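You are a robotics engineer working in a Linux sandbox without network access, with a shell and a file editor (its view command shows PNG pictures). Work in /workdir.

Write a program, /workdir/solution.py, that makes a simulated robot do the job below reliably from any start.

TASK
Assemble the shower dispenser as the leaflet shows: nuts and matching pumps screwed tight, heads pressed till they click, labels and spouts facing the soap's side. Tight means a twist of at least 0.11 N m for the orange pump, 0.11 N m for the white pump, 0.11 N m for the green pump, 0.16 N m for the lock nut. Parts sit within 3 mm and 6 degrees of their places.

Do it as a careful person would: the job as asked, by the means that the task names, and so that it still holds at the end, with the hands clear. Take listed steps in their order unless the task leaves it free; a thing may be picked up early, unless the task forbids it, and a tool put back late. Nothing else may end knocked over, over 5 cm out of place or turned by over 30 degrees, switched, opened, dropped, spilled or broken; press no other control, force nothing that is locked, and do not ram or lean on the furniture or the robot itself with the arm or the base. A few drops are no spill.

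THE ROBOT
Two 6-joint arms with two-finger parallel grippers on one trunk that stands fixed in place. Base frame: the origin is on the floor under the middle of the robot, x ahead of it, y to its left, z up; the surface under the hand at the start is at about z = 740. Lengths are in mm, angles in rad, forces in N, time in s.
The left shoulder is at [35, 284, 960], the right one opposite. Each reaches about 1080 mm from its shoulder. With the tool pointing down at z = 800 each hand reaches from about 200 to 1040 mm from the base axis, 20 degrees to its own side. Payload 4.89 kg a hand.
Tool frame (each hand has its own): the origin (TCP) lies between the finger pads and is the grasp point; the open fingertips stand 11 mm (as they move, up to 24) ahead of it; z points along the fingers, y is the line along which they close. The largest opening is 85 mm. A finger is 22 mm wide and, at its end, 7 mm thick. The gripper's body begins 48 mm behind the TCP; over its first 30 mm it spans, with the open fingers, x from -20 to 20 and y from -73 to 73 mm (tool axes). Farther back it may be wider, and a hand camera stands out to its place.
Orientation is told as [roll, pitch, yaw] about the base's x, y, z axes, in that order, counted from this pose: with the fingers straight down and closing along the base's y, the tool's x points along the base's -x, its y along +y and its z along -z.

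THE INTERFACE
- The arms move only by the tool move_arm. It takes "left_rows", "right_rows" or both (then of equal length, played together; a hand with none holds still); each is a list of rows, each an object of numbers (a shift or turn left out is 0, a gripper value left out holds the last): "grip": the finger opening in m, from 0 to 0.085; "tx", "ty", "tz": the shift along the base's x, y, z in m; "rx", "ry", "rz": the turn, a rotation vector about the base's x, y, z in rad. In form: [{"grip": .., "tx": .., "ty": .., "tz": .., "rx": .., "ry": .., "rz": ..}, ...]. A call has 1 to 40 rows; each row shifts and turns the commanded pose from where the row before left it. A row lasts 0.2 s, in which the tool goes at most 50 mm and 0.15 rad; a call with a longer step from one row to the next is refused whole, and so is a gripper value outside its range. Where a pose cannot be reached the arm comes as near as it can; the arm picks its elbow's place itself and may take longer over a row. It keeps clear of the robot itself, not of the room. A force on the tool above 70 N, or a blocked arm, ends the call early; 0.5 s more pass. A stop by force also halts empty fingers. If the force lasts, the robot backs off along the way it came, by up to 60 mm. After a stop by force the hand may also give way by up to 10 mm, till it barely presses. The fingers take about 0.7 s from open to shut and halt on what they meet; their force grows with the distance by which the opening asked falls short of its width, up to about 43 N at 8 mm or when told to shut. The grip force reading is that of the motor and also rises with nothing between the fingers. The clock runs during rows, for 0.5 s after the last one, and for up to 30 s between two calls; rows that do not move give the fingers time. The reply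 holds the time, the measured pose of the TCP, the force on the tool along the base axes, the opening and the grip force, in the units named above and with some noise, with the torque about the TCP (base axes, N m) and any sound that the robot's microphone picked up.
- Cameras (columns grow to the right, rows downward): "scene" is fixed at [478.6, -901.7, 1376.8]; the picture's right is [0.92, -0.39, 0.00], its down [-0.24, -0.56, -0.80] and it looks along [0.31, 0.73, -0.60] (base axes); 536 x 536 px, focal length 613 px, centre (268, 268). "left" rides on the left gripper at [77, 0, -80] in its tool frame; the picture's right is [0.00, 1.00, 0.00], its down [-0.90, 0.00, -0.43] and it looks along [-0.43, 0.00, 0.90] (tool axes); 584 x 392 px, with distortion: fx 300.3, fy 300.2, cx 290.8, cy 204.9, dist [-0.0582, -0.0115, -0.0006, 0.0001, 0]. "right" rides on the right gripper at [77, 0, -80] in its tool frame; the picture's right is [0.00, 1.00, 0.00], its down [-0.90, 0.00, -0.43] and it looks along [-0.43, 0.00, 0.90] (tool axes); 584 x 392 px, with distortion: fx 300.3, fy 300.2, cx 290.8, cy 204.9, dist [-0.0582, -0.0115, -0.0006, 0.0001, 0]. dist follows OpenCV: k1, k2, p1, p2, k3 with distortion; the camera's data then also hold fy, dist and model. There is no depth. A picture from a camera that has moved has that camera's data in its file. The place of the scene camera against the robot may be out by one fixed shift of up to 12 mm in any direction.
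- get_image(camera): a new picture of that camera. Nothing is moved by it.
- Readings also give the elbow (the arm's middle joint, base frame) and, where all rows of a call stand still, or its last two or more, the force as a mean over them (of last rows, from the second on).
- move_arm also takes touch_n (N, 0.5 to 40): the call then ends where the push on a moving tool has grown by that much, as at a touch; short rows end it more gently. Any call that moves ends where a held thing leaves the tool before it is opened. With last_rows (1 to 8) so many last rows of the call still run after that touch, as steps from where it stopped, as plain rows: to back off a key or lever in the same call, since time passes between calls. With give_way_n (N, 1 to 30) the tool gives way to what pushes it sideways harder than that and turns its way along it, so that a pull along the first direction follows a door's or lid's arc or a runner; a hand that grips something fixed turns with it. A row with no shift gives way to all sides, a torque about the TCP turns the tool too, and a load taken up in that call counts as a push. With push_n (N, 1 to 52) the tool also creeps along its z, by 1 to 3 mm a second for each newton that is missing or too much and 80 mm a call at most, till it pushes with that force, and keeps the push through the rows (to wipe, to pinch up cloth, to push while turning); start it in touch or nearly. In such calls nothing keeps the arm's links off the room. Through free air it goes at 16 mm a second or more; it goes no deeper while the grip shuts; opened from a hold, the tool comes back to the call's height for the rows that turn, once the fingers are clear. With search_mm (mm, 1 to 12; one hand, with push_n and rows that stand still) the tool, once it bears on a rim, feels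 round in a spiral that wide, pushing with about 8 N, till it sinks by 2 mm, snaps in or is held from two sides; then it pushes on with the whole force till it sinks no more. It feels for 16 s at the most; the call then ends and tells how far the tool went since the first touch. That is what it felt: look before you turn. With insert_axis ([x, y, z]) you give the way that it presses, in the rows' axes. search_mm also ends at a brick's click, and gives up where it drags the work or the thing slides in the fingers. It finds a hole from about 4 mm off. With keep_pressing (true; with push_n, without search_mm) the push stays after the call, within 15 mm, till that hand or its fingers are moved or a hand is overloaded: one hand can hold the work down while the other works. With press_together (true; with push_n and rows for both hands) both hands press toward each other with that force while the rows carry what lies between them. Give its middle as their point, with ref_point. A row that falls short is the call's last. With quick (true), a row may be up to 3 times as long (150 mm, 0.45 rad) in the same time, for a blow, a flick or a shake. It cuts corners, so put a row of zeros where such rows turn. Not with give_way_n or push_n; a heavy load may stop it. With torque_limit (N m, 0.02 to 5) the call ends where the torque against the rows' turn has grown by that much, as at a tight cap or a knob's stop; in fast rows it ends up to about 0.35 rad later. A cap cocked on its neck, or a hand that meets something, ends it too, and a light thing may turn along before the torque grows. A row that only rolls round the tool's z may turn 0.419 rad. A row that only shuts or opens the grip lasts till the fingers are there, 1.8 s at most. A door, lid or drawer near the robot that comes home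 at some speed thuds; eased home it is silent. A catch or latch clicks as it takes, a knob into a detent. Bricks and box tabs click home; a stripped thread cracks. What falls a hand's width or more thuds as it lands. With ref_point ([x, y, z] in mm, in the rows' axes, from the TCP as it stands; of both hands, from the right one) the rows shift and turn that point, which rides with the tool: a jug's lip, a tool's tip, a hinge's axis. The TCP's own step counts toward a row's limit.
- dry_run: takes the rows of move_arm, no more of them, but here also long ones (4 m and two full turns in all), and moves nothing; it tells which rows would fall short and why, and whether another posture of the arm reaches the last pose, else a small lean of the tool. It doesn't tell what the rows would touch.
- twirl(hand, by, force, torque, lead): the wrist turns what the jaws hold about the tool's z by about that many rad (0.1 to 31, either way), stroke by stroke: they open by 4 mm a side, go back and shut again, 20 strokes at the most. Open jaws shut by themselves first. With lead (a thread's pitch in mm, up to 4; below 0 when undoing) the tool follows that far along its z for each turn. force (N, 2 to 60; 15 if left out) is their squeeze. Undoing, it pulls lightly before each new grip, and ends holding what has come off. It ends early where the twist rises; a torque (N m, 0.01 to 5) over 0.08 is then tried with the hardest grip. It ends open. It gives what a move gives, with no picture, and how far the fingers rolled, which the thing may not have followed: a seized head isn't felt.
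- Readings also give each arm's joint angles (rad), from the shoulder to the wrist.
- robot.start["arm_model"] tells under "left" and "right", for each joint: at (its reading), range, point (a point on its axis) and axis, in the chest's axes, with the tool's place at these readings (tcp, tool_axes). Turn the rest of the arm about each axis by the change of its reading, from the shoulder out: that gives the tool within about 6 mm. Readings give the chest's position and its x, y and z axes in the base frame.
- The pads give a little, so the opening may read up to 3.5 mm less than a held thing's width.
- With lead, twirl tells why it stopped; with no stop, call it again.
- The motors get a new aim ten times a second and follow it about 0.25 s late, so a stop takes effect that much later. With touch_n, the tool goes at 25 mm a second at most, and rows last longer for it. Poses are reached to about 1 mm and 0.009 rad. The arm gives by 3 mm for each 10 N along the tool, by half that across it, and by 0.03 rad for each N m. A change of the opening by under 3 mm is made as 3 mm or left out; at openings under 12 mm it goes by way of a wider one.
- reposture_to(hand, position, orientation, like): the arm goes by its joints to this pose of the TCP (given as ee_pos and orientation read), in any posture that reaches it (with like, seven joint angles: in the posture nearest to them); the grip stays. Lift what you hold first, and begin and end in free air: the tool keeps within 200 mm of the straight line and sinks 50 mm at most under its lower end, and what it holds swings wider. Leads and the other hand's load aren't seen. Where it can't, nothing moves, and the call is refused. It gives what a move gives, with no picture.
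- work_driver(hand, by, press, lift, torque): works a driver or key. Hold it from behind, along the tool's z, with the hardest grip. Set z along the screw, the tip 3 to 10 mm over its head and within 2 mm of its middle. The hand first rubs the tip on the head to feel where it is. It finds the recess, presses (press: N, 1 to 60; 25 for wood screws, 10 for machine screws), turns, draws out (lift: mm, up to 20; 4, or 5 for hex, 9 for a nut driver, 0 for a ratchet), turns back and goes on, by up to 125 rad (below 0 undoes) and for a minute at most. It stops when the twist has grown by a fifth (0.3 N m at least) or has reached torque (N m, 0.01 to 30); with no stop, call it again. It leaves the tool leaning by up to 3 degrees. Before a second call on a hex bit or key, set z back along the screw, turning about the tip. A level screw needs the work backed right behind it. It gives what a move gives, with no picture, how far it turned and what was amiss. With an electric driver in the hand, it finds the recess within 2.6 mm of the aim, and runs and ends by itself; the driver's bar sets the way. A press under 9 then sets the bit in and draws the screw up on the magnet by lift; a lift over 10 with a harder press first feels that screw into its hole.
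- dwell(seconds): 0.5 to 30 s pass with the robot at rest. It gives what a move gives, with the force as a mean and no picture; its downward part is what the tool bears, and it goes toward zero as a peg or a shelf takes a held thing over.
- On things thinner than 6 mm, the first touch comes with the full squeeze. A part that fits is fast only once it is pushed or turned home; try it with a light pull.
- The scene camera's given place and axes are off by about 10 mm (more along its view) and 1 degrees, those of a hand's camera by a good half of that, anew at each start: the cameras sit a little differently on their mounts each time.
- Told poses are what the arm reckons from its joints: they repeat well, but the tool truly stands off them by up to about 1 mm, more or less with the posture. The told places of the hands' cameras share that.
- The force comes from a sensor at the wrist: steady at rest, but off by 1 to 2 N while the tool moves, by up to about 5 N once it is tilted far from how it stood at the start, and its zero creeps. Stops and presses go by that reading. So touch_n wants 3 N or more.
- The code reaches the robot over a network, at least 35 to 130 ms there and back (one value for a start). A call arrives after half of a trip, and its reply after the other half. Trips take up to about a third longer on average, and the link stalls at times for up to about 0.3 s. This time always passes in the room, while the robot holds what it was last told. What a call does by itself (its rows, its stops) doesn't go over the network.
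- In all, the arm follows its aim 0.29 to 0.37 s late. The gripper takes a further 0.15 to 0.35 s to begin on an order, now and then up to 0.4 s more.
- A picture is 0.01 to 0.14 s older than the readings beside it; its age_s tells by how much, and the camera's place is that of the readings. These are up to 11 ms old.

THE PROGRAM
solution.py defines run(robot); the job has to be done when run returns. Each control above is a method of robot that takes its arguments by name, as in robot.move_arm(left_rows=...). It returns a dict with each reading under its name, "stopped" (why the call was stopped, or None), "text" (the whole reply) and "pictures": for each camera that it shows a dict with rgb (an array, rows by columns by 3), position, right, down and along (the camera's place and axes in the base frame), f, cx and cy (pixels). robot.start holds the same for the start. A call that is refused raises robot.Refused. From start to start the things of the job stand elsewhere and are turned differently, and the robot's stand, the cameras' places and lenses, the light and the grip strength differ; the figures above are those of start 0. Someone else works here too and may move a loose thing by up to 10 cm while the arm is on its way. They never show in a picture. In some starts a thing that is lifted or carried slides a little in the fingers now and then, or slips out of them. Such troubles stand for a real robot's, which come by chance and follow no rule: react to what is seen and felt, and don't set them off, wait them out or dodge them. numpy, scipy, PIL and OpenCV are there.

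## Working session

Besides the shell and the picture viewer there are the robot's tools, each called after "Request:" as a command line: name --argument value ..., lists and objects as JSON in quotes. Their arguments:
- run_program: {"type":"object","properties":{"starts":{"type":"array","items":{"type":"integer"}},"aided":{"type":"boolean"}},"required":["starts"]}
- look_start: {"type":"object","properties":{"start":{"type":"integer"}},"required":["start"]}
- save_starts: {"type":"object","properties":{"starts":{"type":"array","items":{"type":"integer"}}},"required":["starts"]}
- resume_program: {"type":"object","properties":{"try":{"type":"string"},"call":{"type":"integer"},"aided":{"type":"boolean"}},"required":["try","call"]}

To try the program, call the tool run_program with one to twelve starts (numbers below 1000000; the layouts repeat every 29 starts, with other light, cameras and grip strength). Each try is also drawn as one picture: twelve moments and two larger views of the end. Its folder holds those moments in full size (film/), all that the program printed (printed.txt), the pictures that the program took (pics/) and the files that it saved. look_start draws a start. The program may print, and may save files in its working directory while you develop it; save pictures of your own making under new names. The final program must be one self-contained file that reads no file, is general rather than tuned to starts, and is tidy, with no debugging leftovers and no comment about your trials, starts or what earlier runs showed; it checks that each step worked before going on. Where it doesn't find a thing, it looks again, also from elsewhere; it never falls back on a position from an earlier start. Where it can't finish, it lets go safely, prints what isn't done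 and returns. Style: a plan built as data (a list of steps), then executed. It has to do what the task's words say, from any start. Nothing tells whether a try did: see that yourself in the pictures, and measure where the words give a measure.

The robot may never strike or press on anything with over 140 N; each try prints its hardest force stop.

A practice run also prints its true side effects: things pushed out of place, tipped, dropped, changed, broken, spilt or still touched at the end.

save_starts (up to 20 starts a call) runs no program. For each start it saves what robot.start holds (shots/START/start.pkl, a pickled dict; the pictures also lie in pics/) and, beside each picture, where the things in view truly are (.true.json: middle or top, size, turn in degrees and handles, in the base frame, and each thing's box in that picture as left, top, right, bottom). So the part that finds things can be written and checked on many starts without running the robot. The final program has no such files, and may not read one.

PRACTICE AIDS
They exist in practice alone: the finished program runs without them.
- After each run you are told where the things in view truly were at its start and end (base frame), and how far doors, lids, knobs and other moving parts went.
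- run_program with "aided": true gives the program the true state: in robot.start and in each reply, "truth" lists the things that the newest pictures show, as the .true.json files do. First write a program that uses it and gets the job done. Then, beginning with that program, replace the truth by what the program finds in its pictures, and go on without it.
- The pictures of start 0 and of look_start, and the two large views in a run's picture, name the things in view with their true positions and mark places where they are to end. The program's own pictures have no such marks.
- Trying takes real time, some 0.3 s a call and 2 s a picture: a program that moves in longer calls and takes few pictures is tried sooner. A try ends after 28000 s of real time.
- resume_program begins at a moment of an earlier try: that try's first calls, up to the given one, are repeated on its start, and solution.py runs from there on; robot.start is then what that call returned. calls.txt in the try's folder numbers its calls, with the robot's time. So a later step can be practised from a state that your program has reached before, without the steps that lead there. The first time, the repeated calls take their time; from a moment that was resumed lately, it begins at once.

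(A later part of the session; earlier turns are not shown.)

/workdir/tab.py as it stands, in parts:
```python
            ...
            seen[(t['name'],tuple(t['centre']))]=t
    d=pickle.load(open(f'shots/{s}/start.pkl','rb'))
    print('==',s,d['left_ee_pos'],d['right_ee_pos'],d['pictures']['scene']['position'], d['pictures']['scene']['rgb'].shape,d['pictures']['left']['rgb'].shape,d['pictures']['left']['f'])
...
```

View /workdir/pics/m.png

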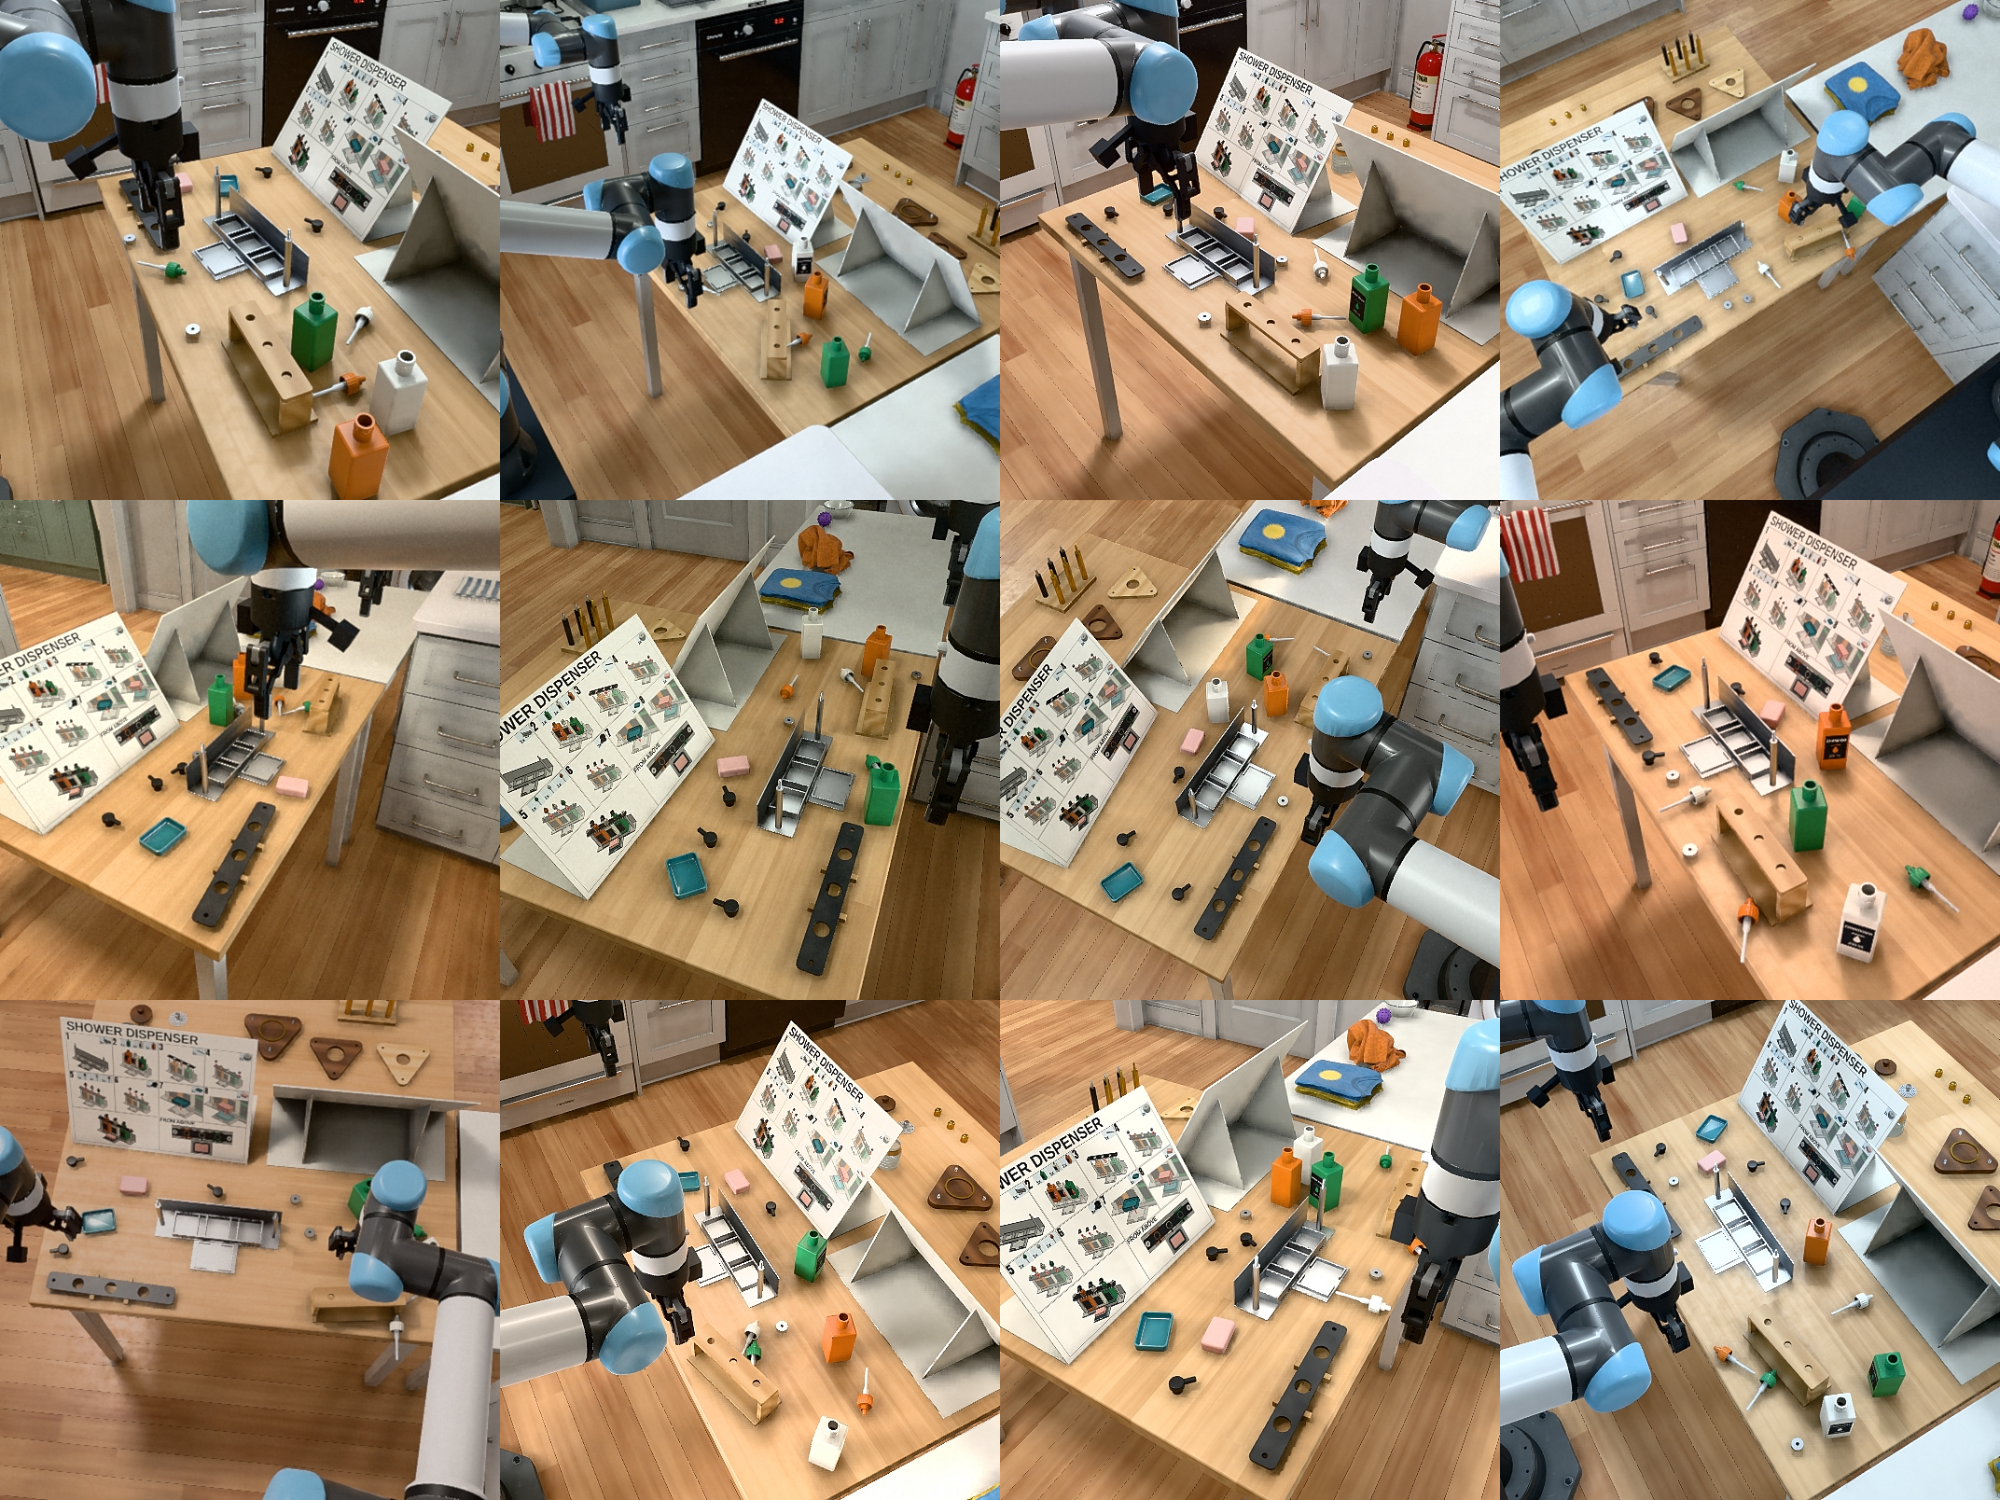

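```bash
cd /workdir; mkdir -p dev; cat > dev/base0.py <<'E'
import numpy as np, pickle, cv2
from scipy.spatial.transform import Rotation as Rot
R0=np.diag([-1.,1.,-1.])
def Rz(a): return Rot.from_euler('z',a).as_matrix()
def Ry(a): return Rot.from_euler('y',a).as_matrix()
def Rx(a): return Rot.from_euler('x',a).as_matrix()
def rpy2R(o): return Rot.from_euler('xyz',o).as_matrix()@R0
CAM=np.array([77.,0,-80]); ALONG=np.array([-0.4312,0,0.9023])
class B:
    def __init__(s,robot):
        s.r=robot; s.last=robot.start; s.n=0
    def pose(s,h): return np.array(s.last[h+'_ee_pos']), rpy2R(s.last[h+'_orientation'])
    def call(s,name,**k):
        r=getattr(s.r,name)(**k)
        if 'left_ee_pos' in r: s.last=r
        if r.get('stopped'): print('STOP',name,r['stopped'])
        return r
    def goto(s,h,p,R=None,grip=None,step=45,ang=0.14,**k):
        p0,R1=s.pose(h)
        if R is None: R=R1
        d=np.array(p,float)-p0; w=Rot.from_matrix(R@R1.T).as_rotvec()
        n=max(1,int(np.ceil(max(np.linalg.norm(d)/step,np.linalg.norm(w)/ang))))
        row=dict(zip(['tx','ty','tz'],map(float,d/n/1000))); row.update(zip(['rx','ry','rz'],map(float,w/n)))
        if grip is not None: row['grip']=grip/1000
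        while n>0:
            m=min(n,40); n-=m
            r=s.call('move_arm',**{h+'_rows':[row]*m},**k)
            if r['stopped']: break
        return r
    def snap(s,h,name):
        r=s.call('get_image',camera=h); p=r['pictures'][h]
        pickle.dump(dict(pic=p,truth=r.get('truth'),read={k:v for k,v in s.last.items() if k not in('pictures',)}),open(name+'.pkl','wb'))
        return p
    def look(s,h,target,dist,R,name):
        c=np.array(target)-dist*(R@ALONG)
        s.goto(h,c-R@CAM,R)
        print(name,s.last[h+'_ee_pos'],np.round(c-R@CAM),s.last[h+'_joint angles'])
        return s.snap(h,name)
E
cat dev/base0.py > solution.py; cat >> solution.py <<'E'
def run(robot):
    b=B(robot)
    print(robot.start.keys())
    R=Ry(-0.65)@R0
    b.look('left',[1080,120,880],330,R,'l0')
    print(b.last['text'], b.last.keys(), b.last.get('pictures',{}).keys())
    for i,(y,z,x) in enumerate([(210,950,1110),(120,950,1110),(30,950,1110),(30,860,1070),(120,860,1070),(210,860,1070),(200,790,1040),(50,790,1040)]):
        b.look('left',[x,y,z],220,R,'l%d'%(i+1))
E
```

```text
(no output)
```

```bash
cd /workdir; cat > dev/cam.py <<'E'
import numpy as np,cv2,pickle
def rays(p,uv):
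    uv=np.array(uv,float).reshape(-1,1,2)
    K=np.array([[p['f'],0,p['cx']],[0,p.get('fy',p['f']),p['cy']],[0,0,1]])
    n=cv2.undistortPoints(uv,K,np.array(p.get('dist',[0,0,0,0,0]),float)).reshape(-1,2)
    d=n[:,:1]*p['right']+n[:,1:]*p['down']+p['along']
    return d
def onz(p,uv,z):
    d=rays(p,uv); return p['position']+d*((z-p['position'][2])/d[:,2])[:,None]
def proj(p,X):
    X=np.array(X,float).reshape(-1,3)-p['position']
    c=np.stack([X@p['right'],X@p['down'],X@p['along']],1)
    x,y=c[:,0]/c[:,2],c[:,1]/c[:,2]
    k1,k2,p1,p2,k3=p.get('dist',[0]*5); r=x*x+y*y; g=1+k1*r+k2*r*r+k3*r**3
    return np.stack([p['f']*(x*g+2*p1*x*y+p2*(r+2*x*x))+p['cx'],p.get('fy',p['f'])*(y*g+p1*(r+2*y*y)+2*p2*x*y)+p['cy']],1)
def tri(ps,uvs):
    A=np.zeros((3,3));b=np.zeros(3)
    for p,uv in zip(ps,uvs):
        d=rays(p,uv)[0]; d/=np.linalg.norm(d); M=np.eye(3)-np.outer(d,d); A+=M;b+=M@p['position']
    return np.linalg.solve(A,b)
E
python3 -c "
import sys; sys.path.insert(0,'dev')
from cam import *
d=pickle.load(open('shots/0/start.pkl','rb'))['pictures']
print(onz(d['left'],[(323,338),(130,338)],742), onz(d['scene'],[(290,186),(395,258),(445,275),(377,268)],742))
print(onz(d['left'],[(360,126),(355,335),(20,125)],740), onz(d['right'],[(22,143),(400,140)],740))
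for z in (1000,1020,1040,1060): print(onz(d['scene'],[(357,40),(486,113)],z))
"
```

```text
[[1022.06851852  249.65241629  742.        ]
 [1029.97621252 -152.50016474  742.        ]] [[ 959.40444336  112.80307952  742.        ]
 [1022.78564998 -190.03557323  742.        ]
 [1074.11990577 -264.68568452  742.        ]
 [ 978.60709333 -202.82038257  742.        ]]
[[ 598.40584471  282.64015848  740.        ]
 [1016.52545816  314.93638728  740.        ]
 [ 589.03233705 -222.38253867  740.        ]] [[ 597.70912291 -642.61006341  740.        ]
 [ 599.04546028 -192.238624    740.        ]]
[[1132.63391181  182.4297344  1000.        ]
 [1133.34404498 -212.51701088 1000.        ]]
[[1097.91873602  124.8856933  1020.        ]
 [1098.59117635 -249.09784895 1020.        ]]
[[1063.20356023   67.3416522  1040.        ]
 [1063.83830772 -285.67868701 1040.        ]]
[[1028.48838445    9.79761109 1060.        ]
 [1029.08543909 -322.25952507 1060.        ]]
```

```bash
cd /workdir; cat dev/base0.py > solution.py; cat >> solution.py <<'E'
def run(robot):
    b=B(robot)
    print(robot.start.keys())
    R=Ry(-0.6)@R0
    b.goto('right',[560,-450,1100])
    b.look('left',[1085,50,860],330,R,'l0')
    print(b.last['text'], b.last.keys(), b.last.get('pictures',{}).keys())
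    for i,(y,z,x) in enumerate([(170,915,1115),(50,915,1115),(-70,915,1115),(-70,850,1080),(50,850,1080),(170,850,1080),(150,800,1055),(-50,800,1055)]):
        b.look('left',[x,y,z],190,R,'l%d'%(i+1))
E
```

```text
(no output)
```

Request:
run_program --starts '[0]' --aided true

```text
start 0: the program ran to its end; ended at 16 s after 19 calls; force stops 0; side effects: none; picture: runs/004_start0/film.png
truly, at the start (base frame, mm): shower rack middle [781.0, -106.0, 803.0], turned -82.0 degrees; shampoo bottle middle [741.0, -596.0, 803.0], turned 176.0 degrees; conditioner bottle middle [841.0, -534.0, 803.0], turned 175.0 degrees; body wash bottle middle [792.0, -391.0, 803.0], turned -164.0 degrees; lock bar middle [662.0, 96.0, 754.0], turned -87.0 degrees; teal soap dish middle [856.0, 133.0, 748.0], turned -107.0 degrees; pink soap middle [766.0, 180.0, 751.0], turned -94.0 degrees; orange pump middle [790.0, -467.0, 754.0], turned 179.0 degrees; pump head middle [776.0, 275.0, 750.0], turned 79.0 degrees; white pump middle [889.0, -370.0, 754.0], turned -144.0 degrees; pump head middle [957.0, 153.0, 750.0], turned -133.0 degrees; green pump middle [639.0, -104.0, 754.0], turned 138.0 degrees; pump head middle [960.0, -83.0, 750.0], turned -150.0 degrees; lock nut middle [641.0, -273.0, 747.0], turned 53.0 degrees; lock nut middle [608.0, 12.0, 747.0], turned 89.0 degrees; pump holder middle [711.0, -403.0, 777.0], turned -90.0 degrees
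truly, at the end (base frame, mm): shower rack middle [781.0, -106.0, 803.0], turned -82.0 degrees; shampoo bottle middle [741.0, -596.0, 803.0], turned 176.0 degrees; conditioner bottle middle [841.0, -534.0, 803.0], turned 175.0 degrees; body wash bottle middle [792.0, -391.0, 803.0], turned -164.0 degrees; lock bar middle [662.0, 96.0, 754.0], turned -87.0 degrees; teal soap dish middle [856.0, 133.0, 748.0], turned -107.0 degrees; pink soap middle [766.0, 180.0, 751.0], turned -94.0 degrees; orange pump middle [790.0, -467.0, 754.0], turned 179.0 degrees; white pump middle [889.0, -370.0, 754.0], turned -144.0 degrees; pump head middle [957.0, 153.0, 750.0], turned -133.0 degrees; green pump middle [639.0, -104.0, 754.0], turned 138.0 degrees; pump head middle [960.0, -83.0, 750.0], turned -150.0 degrees; lock nut middle [641.0, -273.0, 747.0], turned 53.0 degrees; lock nut middle [608.0, 12.0, 747.0], turned 89.0 degrees; leaflet middle [1119.0, 46.0, 873.0], turned -90.0 degrees; glass carafe middle [1270.0, -17.0, 774.0], turned 90.0 degrees
dict_keys(['stopped', 'text', 'time_s', 'left_ee_pos', 'left_orientation', 'left_wrist_force', 'left_moment', 'left_gripper_width', 'left_gripper_force', 'left_joint angles', 'left_elbow', 'right_ee_pos', 'right_orientation', 'right_wrist_force', 'right_moment', 'right_gripper_width', 'right_gripper_force', 'right_joint angles', 'right_elbow', 'chest position', 'chest axes', 'truth', 'pictures', 'arm_model'])
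l0 [907.8, 50.4, 1002.8] [ 908.   50. 1003.] [0.311, 0.867, 0.0, 0.923, 2.365, 1.744, 0.257]
time_s: 4.0
left_ee_pos: [907.8, 50.4, 1002.8]
left_orientation: [0.002, -0.595, -0.004]
left_wrist_force: [-0.1, -0.7, 0.1]
left_moment: [0.07, 0.01, 0.02]
left_gripper_width: 85.1
left_gripper_force: 0.0
left_joint angles: [0.311, 0.867, 0.0, 0.923, 2.365, 1.744, 0.257]
left_elbow: [367.0, 313.9, 1234.8]
right_ee_pos: [560.5, -449.9, 1100.4]
right_orientation: [0.0, 0.0, 0.0]
right_wrist_force: [-0.2, -0.1, 0.2]
right_moment: [0.01, -0.03, 0.01]
right_gripper_width: 85.1
right_gripper_force: 0.0
right_joint angles: [-0.33, -0.016, 0.0, 1.696, 1.681, 1.571, -0.33]
right_elbow: [56.1, -410.9, 1385.1]
left joints allow a turn about the tool's z of: [3.316, -2.793]
chest position: [0.1, 0.1, 959.8]
chest axes: [[1.0, -0.0001, -0.0001], [0.0001, 1.0, 0.0], [0.0001, 0.0, 1.0]] dict_keys(['stopped', 'text', 'time_s', 'left_ee_pos', 'left_orientation', 'left_wrist_force', 'left_moment', 'left_gripper_width', 'left_gripper_force', 'left_joint angles', 'left_elbow', 'right_ee_pos', 'right_orientation', 'right_wrist_force', 'right_moment', 'right_gripper_width', 'right_gripper_force', 'right_joint angles', 'right_elbow', "left joints allow a turn about the tool's z of", 'chest position', 'chest axes', 'truth', 'pictures']) dict_keys([])
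l1 [1052.0, 164.7, 987.5] [1059.  170.  988.] [0.14, 1.351, 0.0, 0.019, 1.97, 1.648, 0.113]
l2 [1050.2, 155.4, 987.7] [1059.   50.  988.] [0.148, 1.326, 0.0, 0.075, 2.009, 1.651, 0.124]
l3 [1048.3, 146.5, 987.2] [1059.  -70.  988.] [0.159, 1.354, 0.0, 0.019, 1.983, 1.656, 0.133]
l4 [1044.5, 129.3, 982.1] [1024.  -70.  923.] [0.18, 1.361, 0.0, 0.021, 1.991, 1.669, 0.148]
l5 [1022.6, 51.1, 921.9] [1024.   50.  923.] [0.271, 1.407, 0.0, 0.075, 2.072, 1.723, 0.225]
l6 [1026.2, 169.3, 922.6] [1024.  170.  923.] [0.14, 1.15, 0.0, 0.59, 2.33, 1.651, 0.119]
l7 [999.6, 149.4, 873.3] [999. 150. 873.] [0.166, 1.122, 0.0, 0.777, 2.491, 1.663, 0.134]
l8 [998.1, -11.0, 872.5] [999. -50. 873.] [0.346, 1.485, 0.0, 0.033, 2.096, 1.759, 0.286]
```

```bash
cd /workdir; ls -R runs/004_start0 | head -70; cat runs/004_start0/calls.txt | cut -c1-200; cat > dev/mont.py <<'E'
import sys,pickle,cv2,numpy as np
def load(f):
    if f.endswith('.pkl'):
        d=pickle.load(open(f,'rb')); return d['pic']['rgb'][:,:,::-1].copy()
    return cv2.imread(f)
def mont(fs,cols,scale,rot=False,out='/workdir/pics/m.png'):
    ims=[]
    for f in fs:
        im=load(f) if isinstance(f,str) else f
        if rot: im=im[::-1,::-1]
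        im=cv2.resize(im,None,fx=scale,fy=scale,interpolation=cv2.INTER_CUBIC)
        if isinstance(f,str): cv2.putText(im,f.split('/')[-1],(4,14),0,0.5,(0,0,255),1)
        ims.append(im)
    H=max(i.shape[0] for i in ims);W=max(i.shape[1] for i in ims)
    ims=[cv2.copyMakeBorder(i,0,H-i.shape[0],0,W-i.shape[1],0) for i in ims]
    while len(ims)%cols: ims.append(ims[0]*0)
    cv2.imwrite(out,np.vstack([np.hstack(ims[i:i+cols]) for i in range(0,len(ims),cols)]))
if __name__=='__main__':
    mont(sys.argv[4:],int(sys.argv[1]),float(sys.argv[2]),sys.argv[3]=='r')
E
python3 dev/mont.py 1 3 r $(find runs/004_start0 -name l0.pkl)
```

```text
runs/004_start0:
calls.txt
film
film.png
l0.pkl
l1.pkl
l2.pkl
l3.pkl
l4.pkl
l5.pkl
l6.pkl
l7.pkl
l8.pkl
pics
printed.txt
solution.py

runs/004_start0/film:
00_0s.png
01_0s.png
02_6s.png
03_6s.png
04_6s.png
05_11s.png
06_11s.png
07_16s.png
08_16s.png
09_16s.png
10_16s.png
11_16s.png

runs/004_start0/pics:
000_left.json
000_left.png
000_right.json
000_right.png
000_scene.json
000_scene.png
003_left.json
003_left.png
006_left.json
006_left.png
008_left.json
008_left.png
010_left.json
010_left.png
012_left.json
012_left.png
014_left.json
014_left.png
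017_left.json
017_left.png
019_left.json
019_left.png
022_left.json
022_left.png
1 1.5 s move_arm
2 4.0 s move_arm
3 4.0 s get_image
4 5.9 s move_arm
5 6.0 s get_image
6 7.2 s move_arm
7 7.3 s get_image
8 8.2 s move_arm
9 8.3 s get_image
10 9.2 s move_arm
11 9.3 s get_image
12 10.8 s move_arm
13 10.9 s get_image
14 12.5 s move_arm
15 12.6 s get_image
16 13.7 s move_arm
17 13.8 s get_image
18 16.0 s move_arm
19 16.0 s get_image
```

View /workdir/pics/m.png

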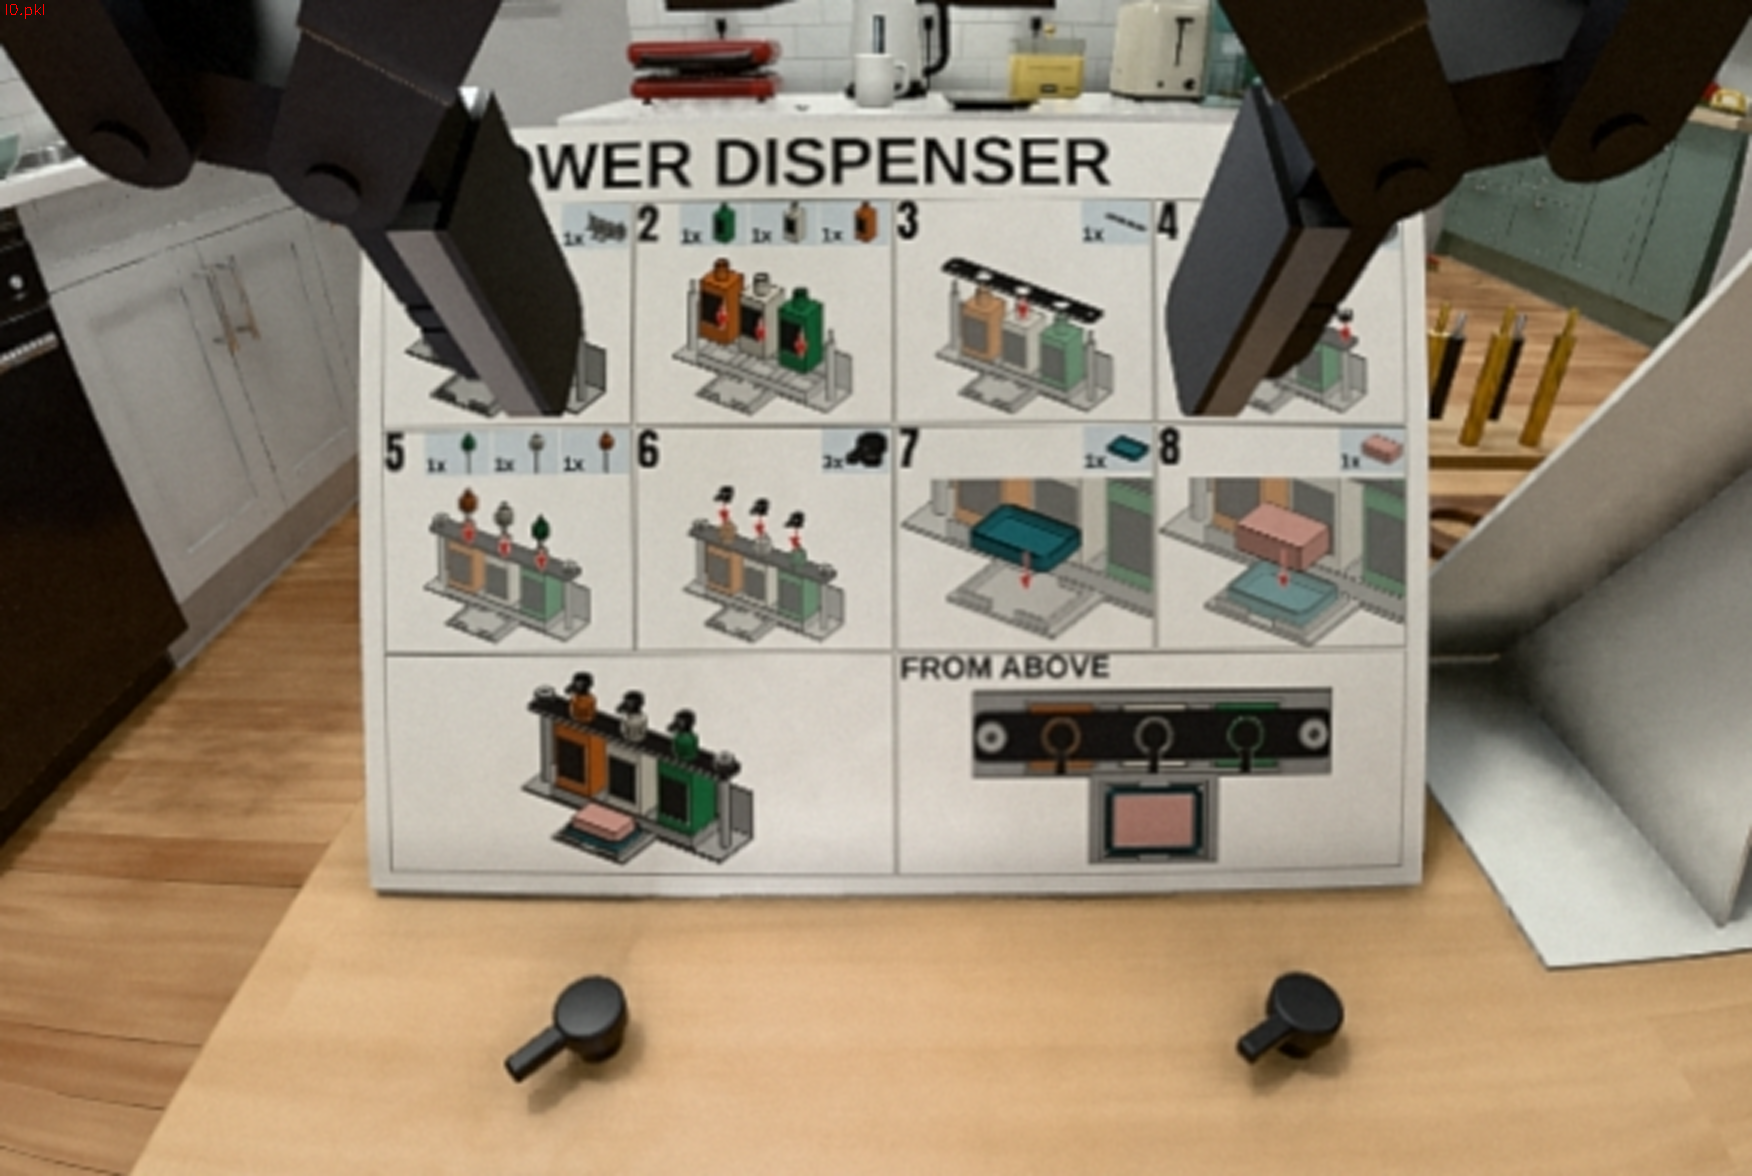

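View /workdir/runs/004_start0/film.png

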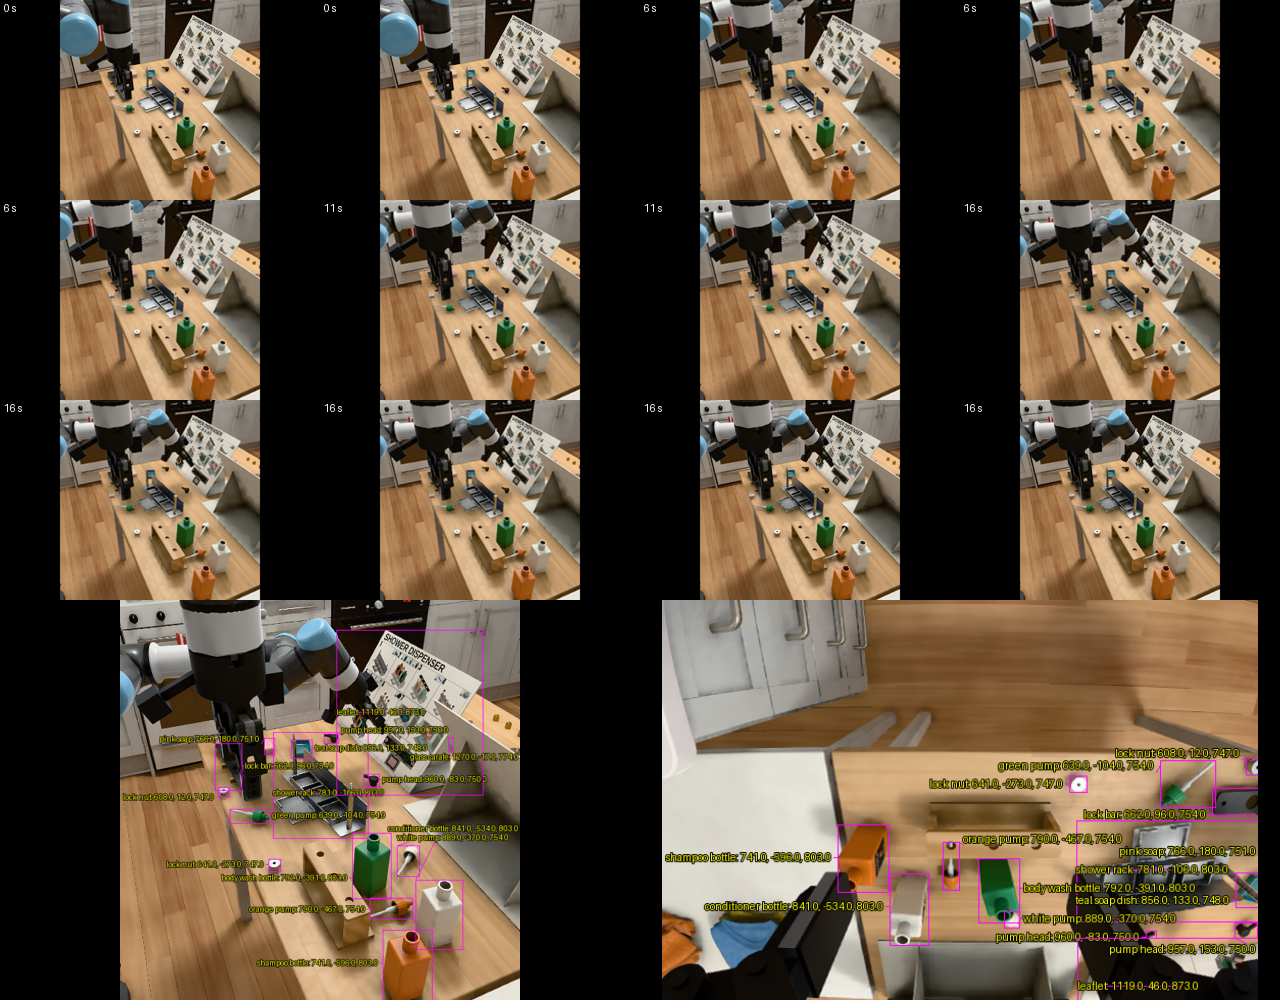

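```bash
cd /workdir; python3 dev/mont.py 2 1.7 r runs/004_start0/l{1,5,6,7,8,4}.pkl; python3 - <<'E'
import sys; sys.path.insert(0,'dev')
from cam import *
import json
ims=[]
for s in range(29):
    d=pickle.load(open(f'shots/{s}/start.pkl','rb'))['pictures']['scene']
    th=json.load(open(f'shots/{s}/pics/000_scene.true.json'))['things']
    rack=[t for t in th if t['name']=='shower rack']
    ry=rack[0]['centre'][1] if rack else -60
    cy=ry+160
    dx=100 if s==7 else 0
    P=np.array([[1200+dx,cy+260,1030],[1200+dx,cy-260,1030],[1000+dx,cy-260,720],[1000+dx,cy+260,720]])
    uv=proj(d,P).astype(np.float32)
    H=cv2.getPerspectiveTransform(uv,np.float32([[0,0],[400,0],[400,300],[0,300]]))
    im=cv2.warpPerspective(d['rgb'][:,:,::-1],H,(400,300),flags=cv2.INTER_CUBIC); cv2.putText(im,str(s),(4,20),0,0.7,(0,0,255),2); ims.append(im)
ims.append(ims[0]*0)
cv2.imwrite('pics/m2.png',np.vstack([np.hstack(ims[i*5:i*5+5]) for i in range(6)]))
E
```

```text
(no output)
```

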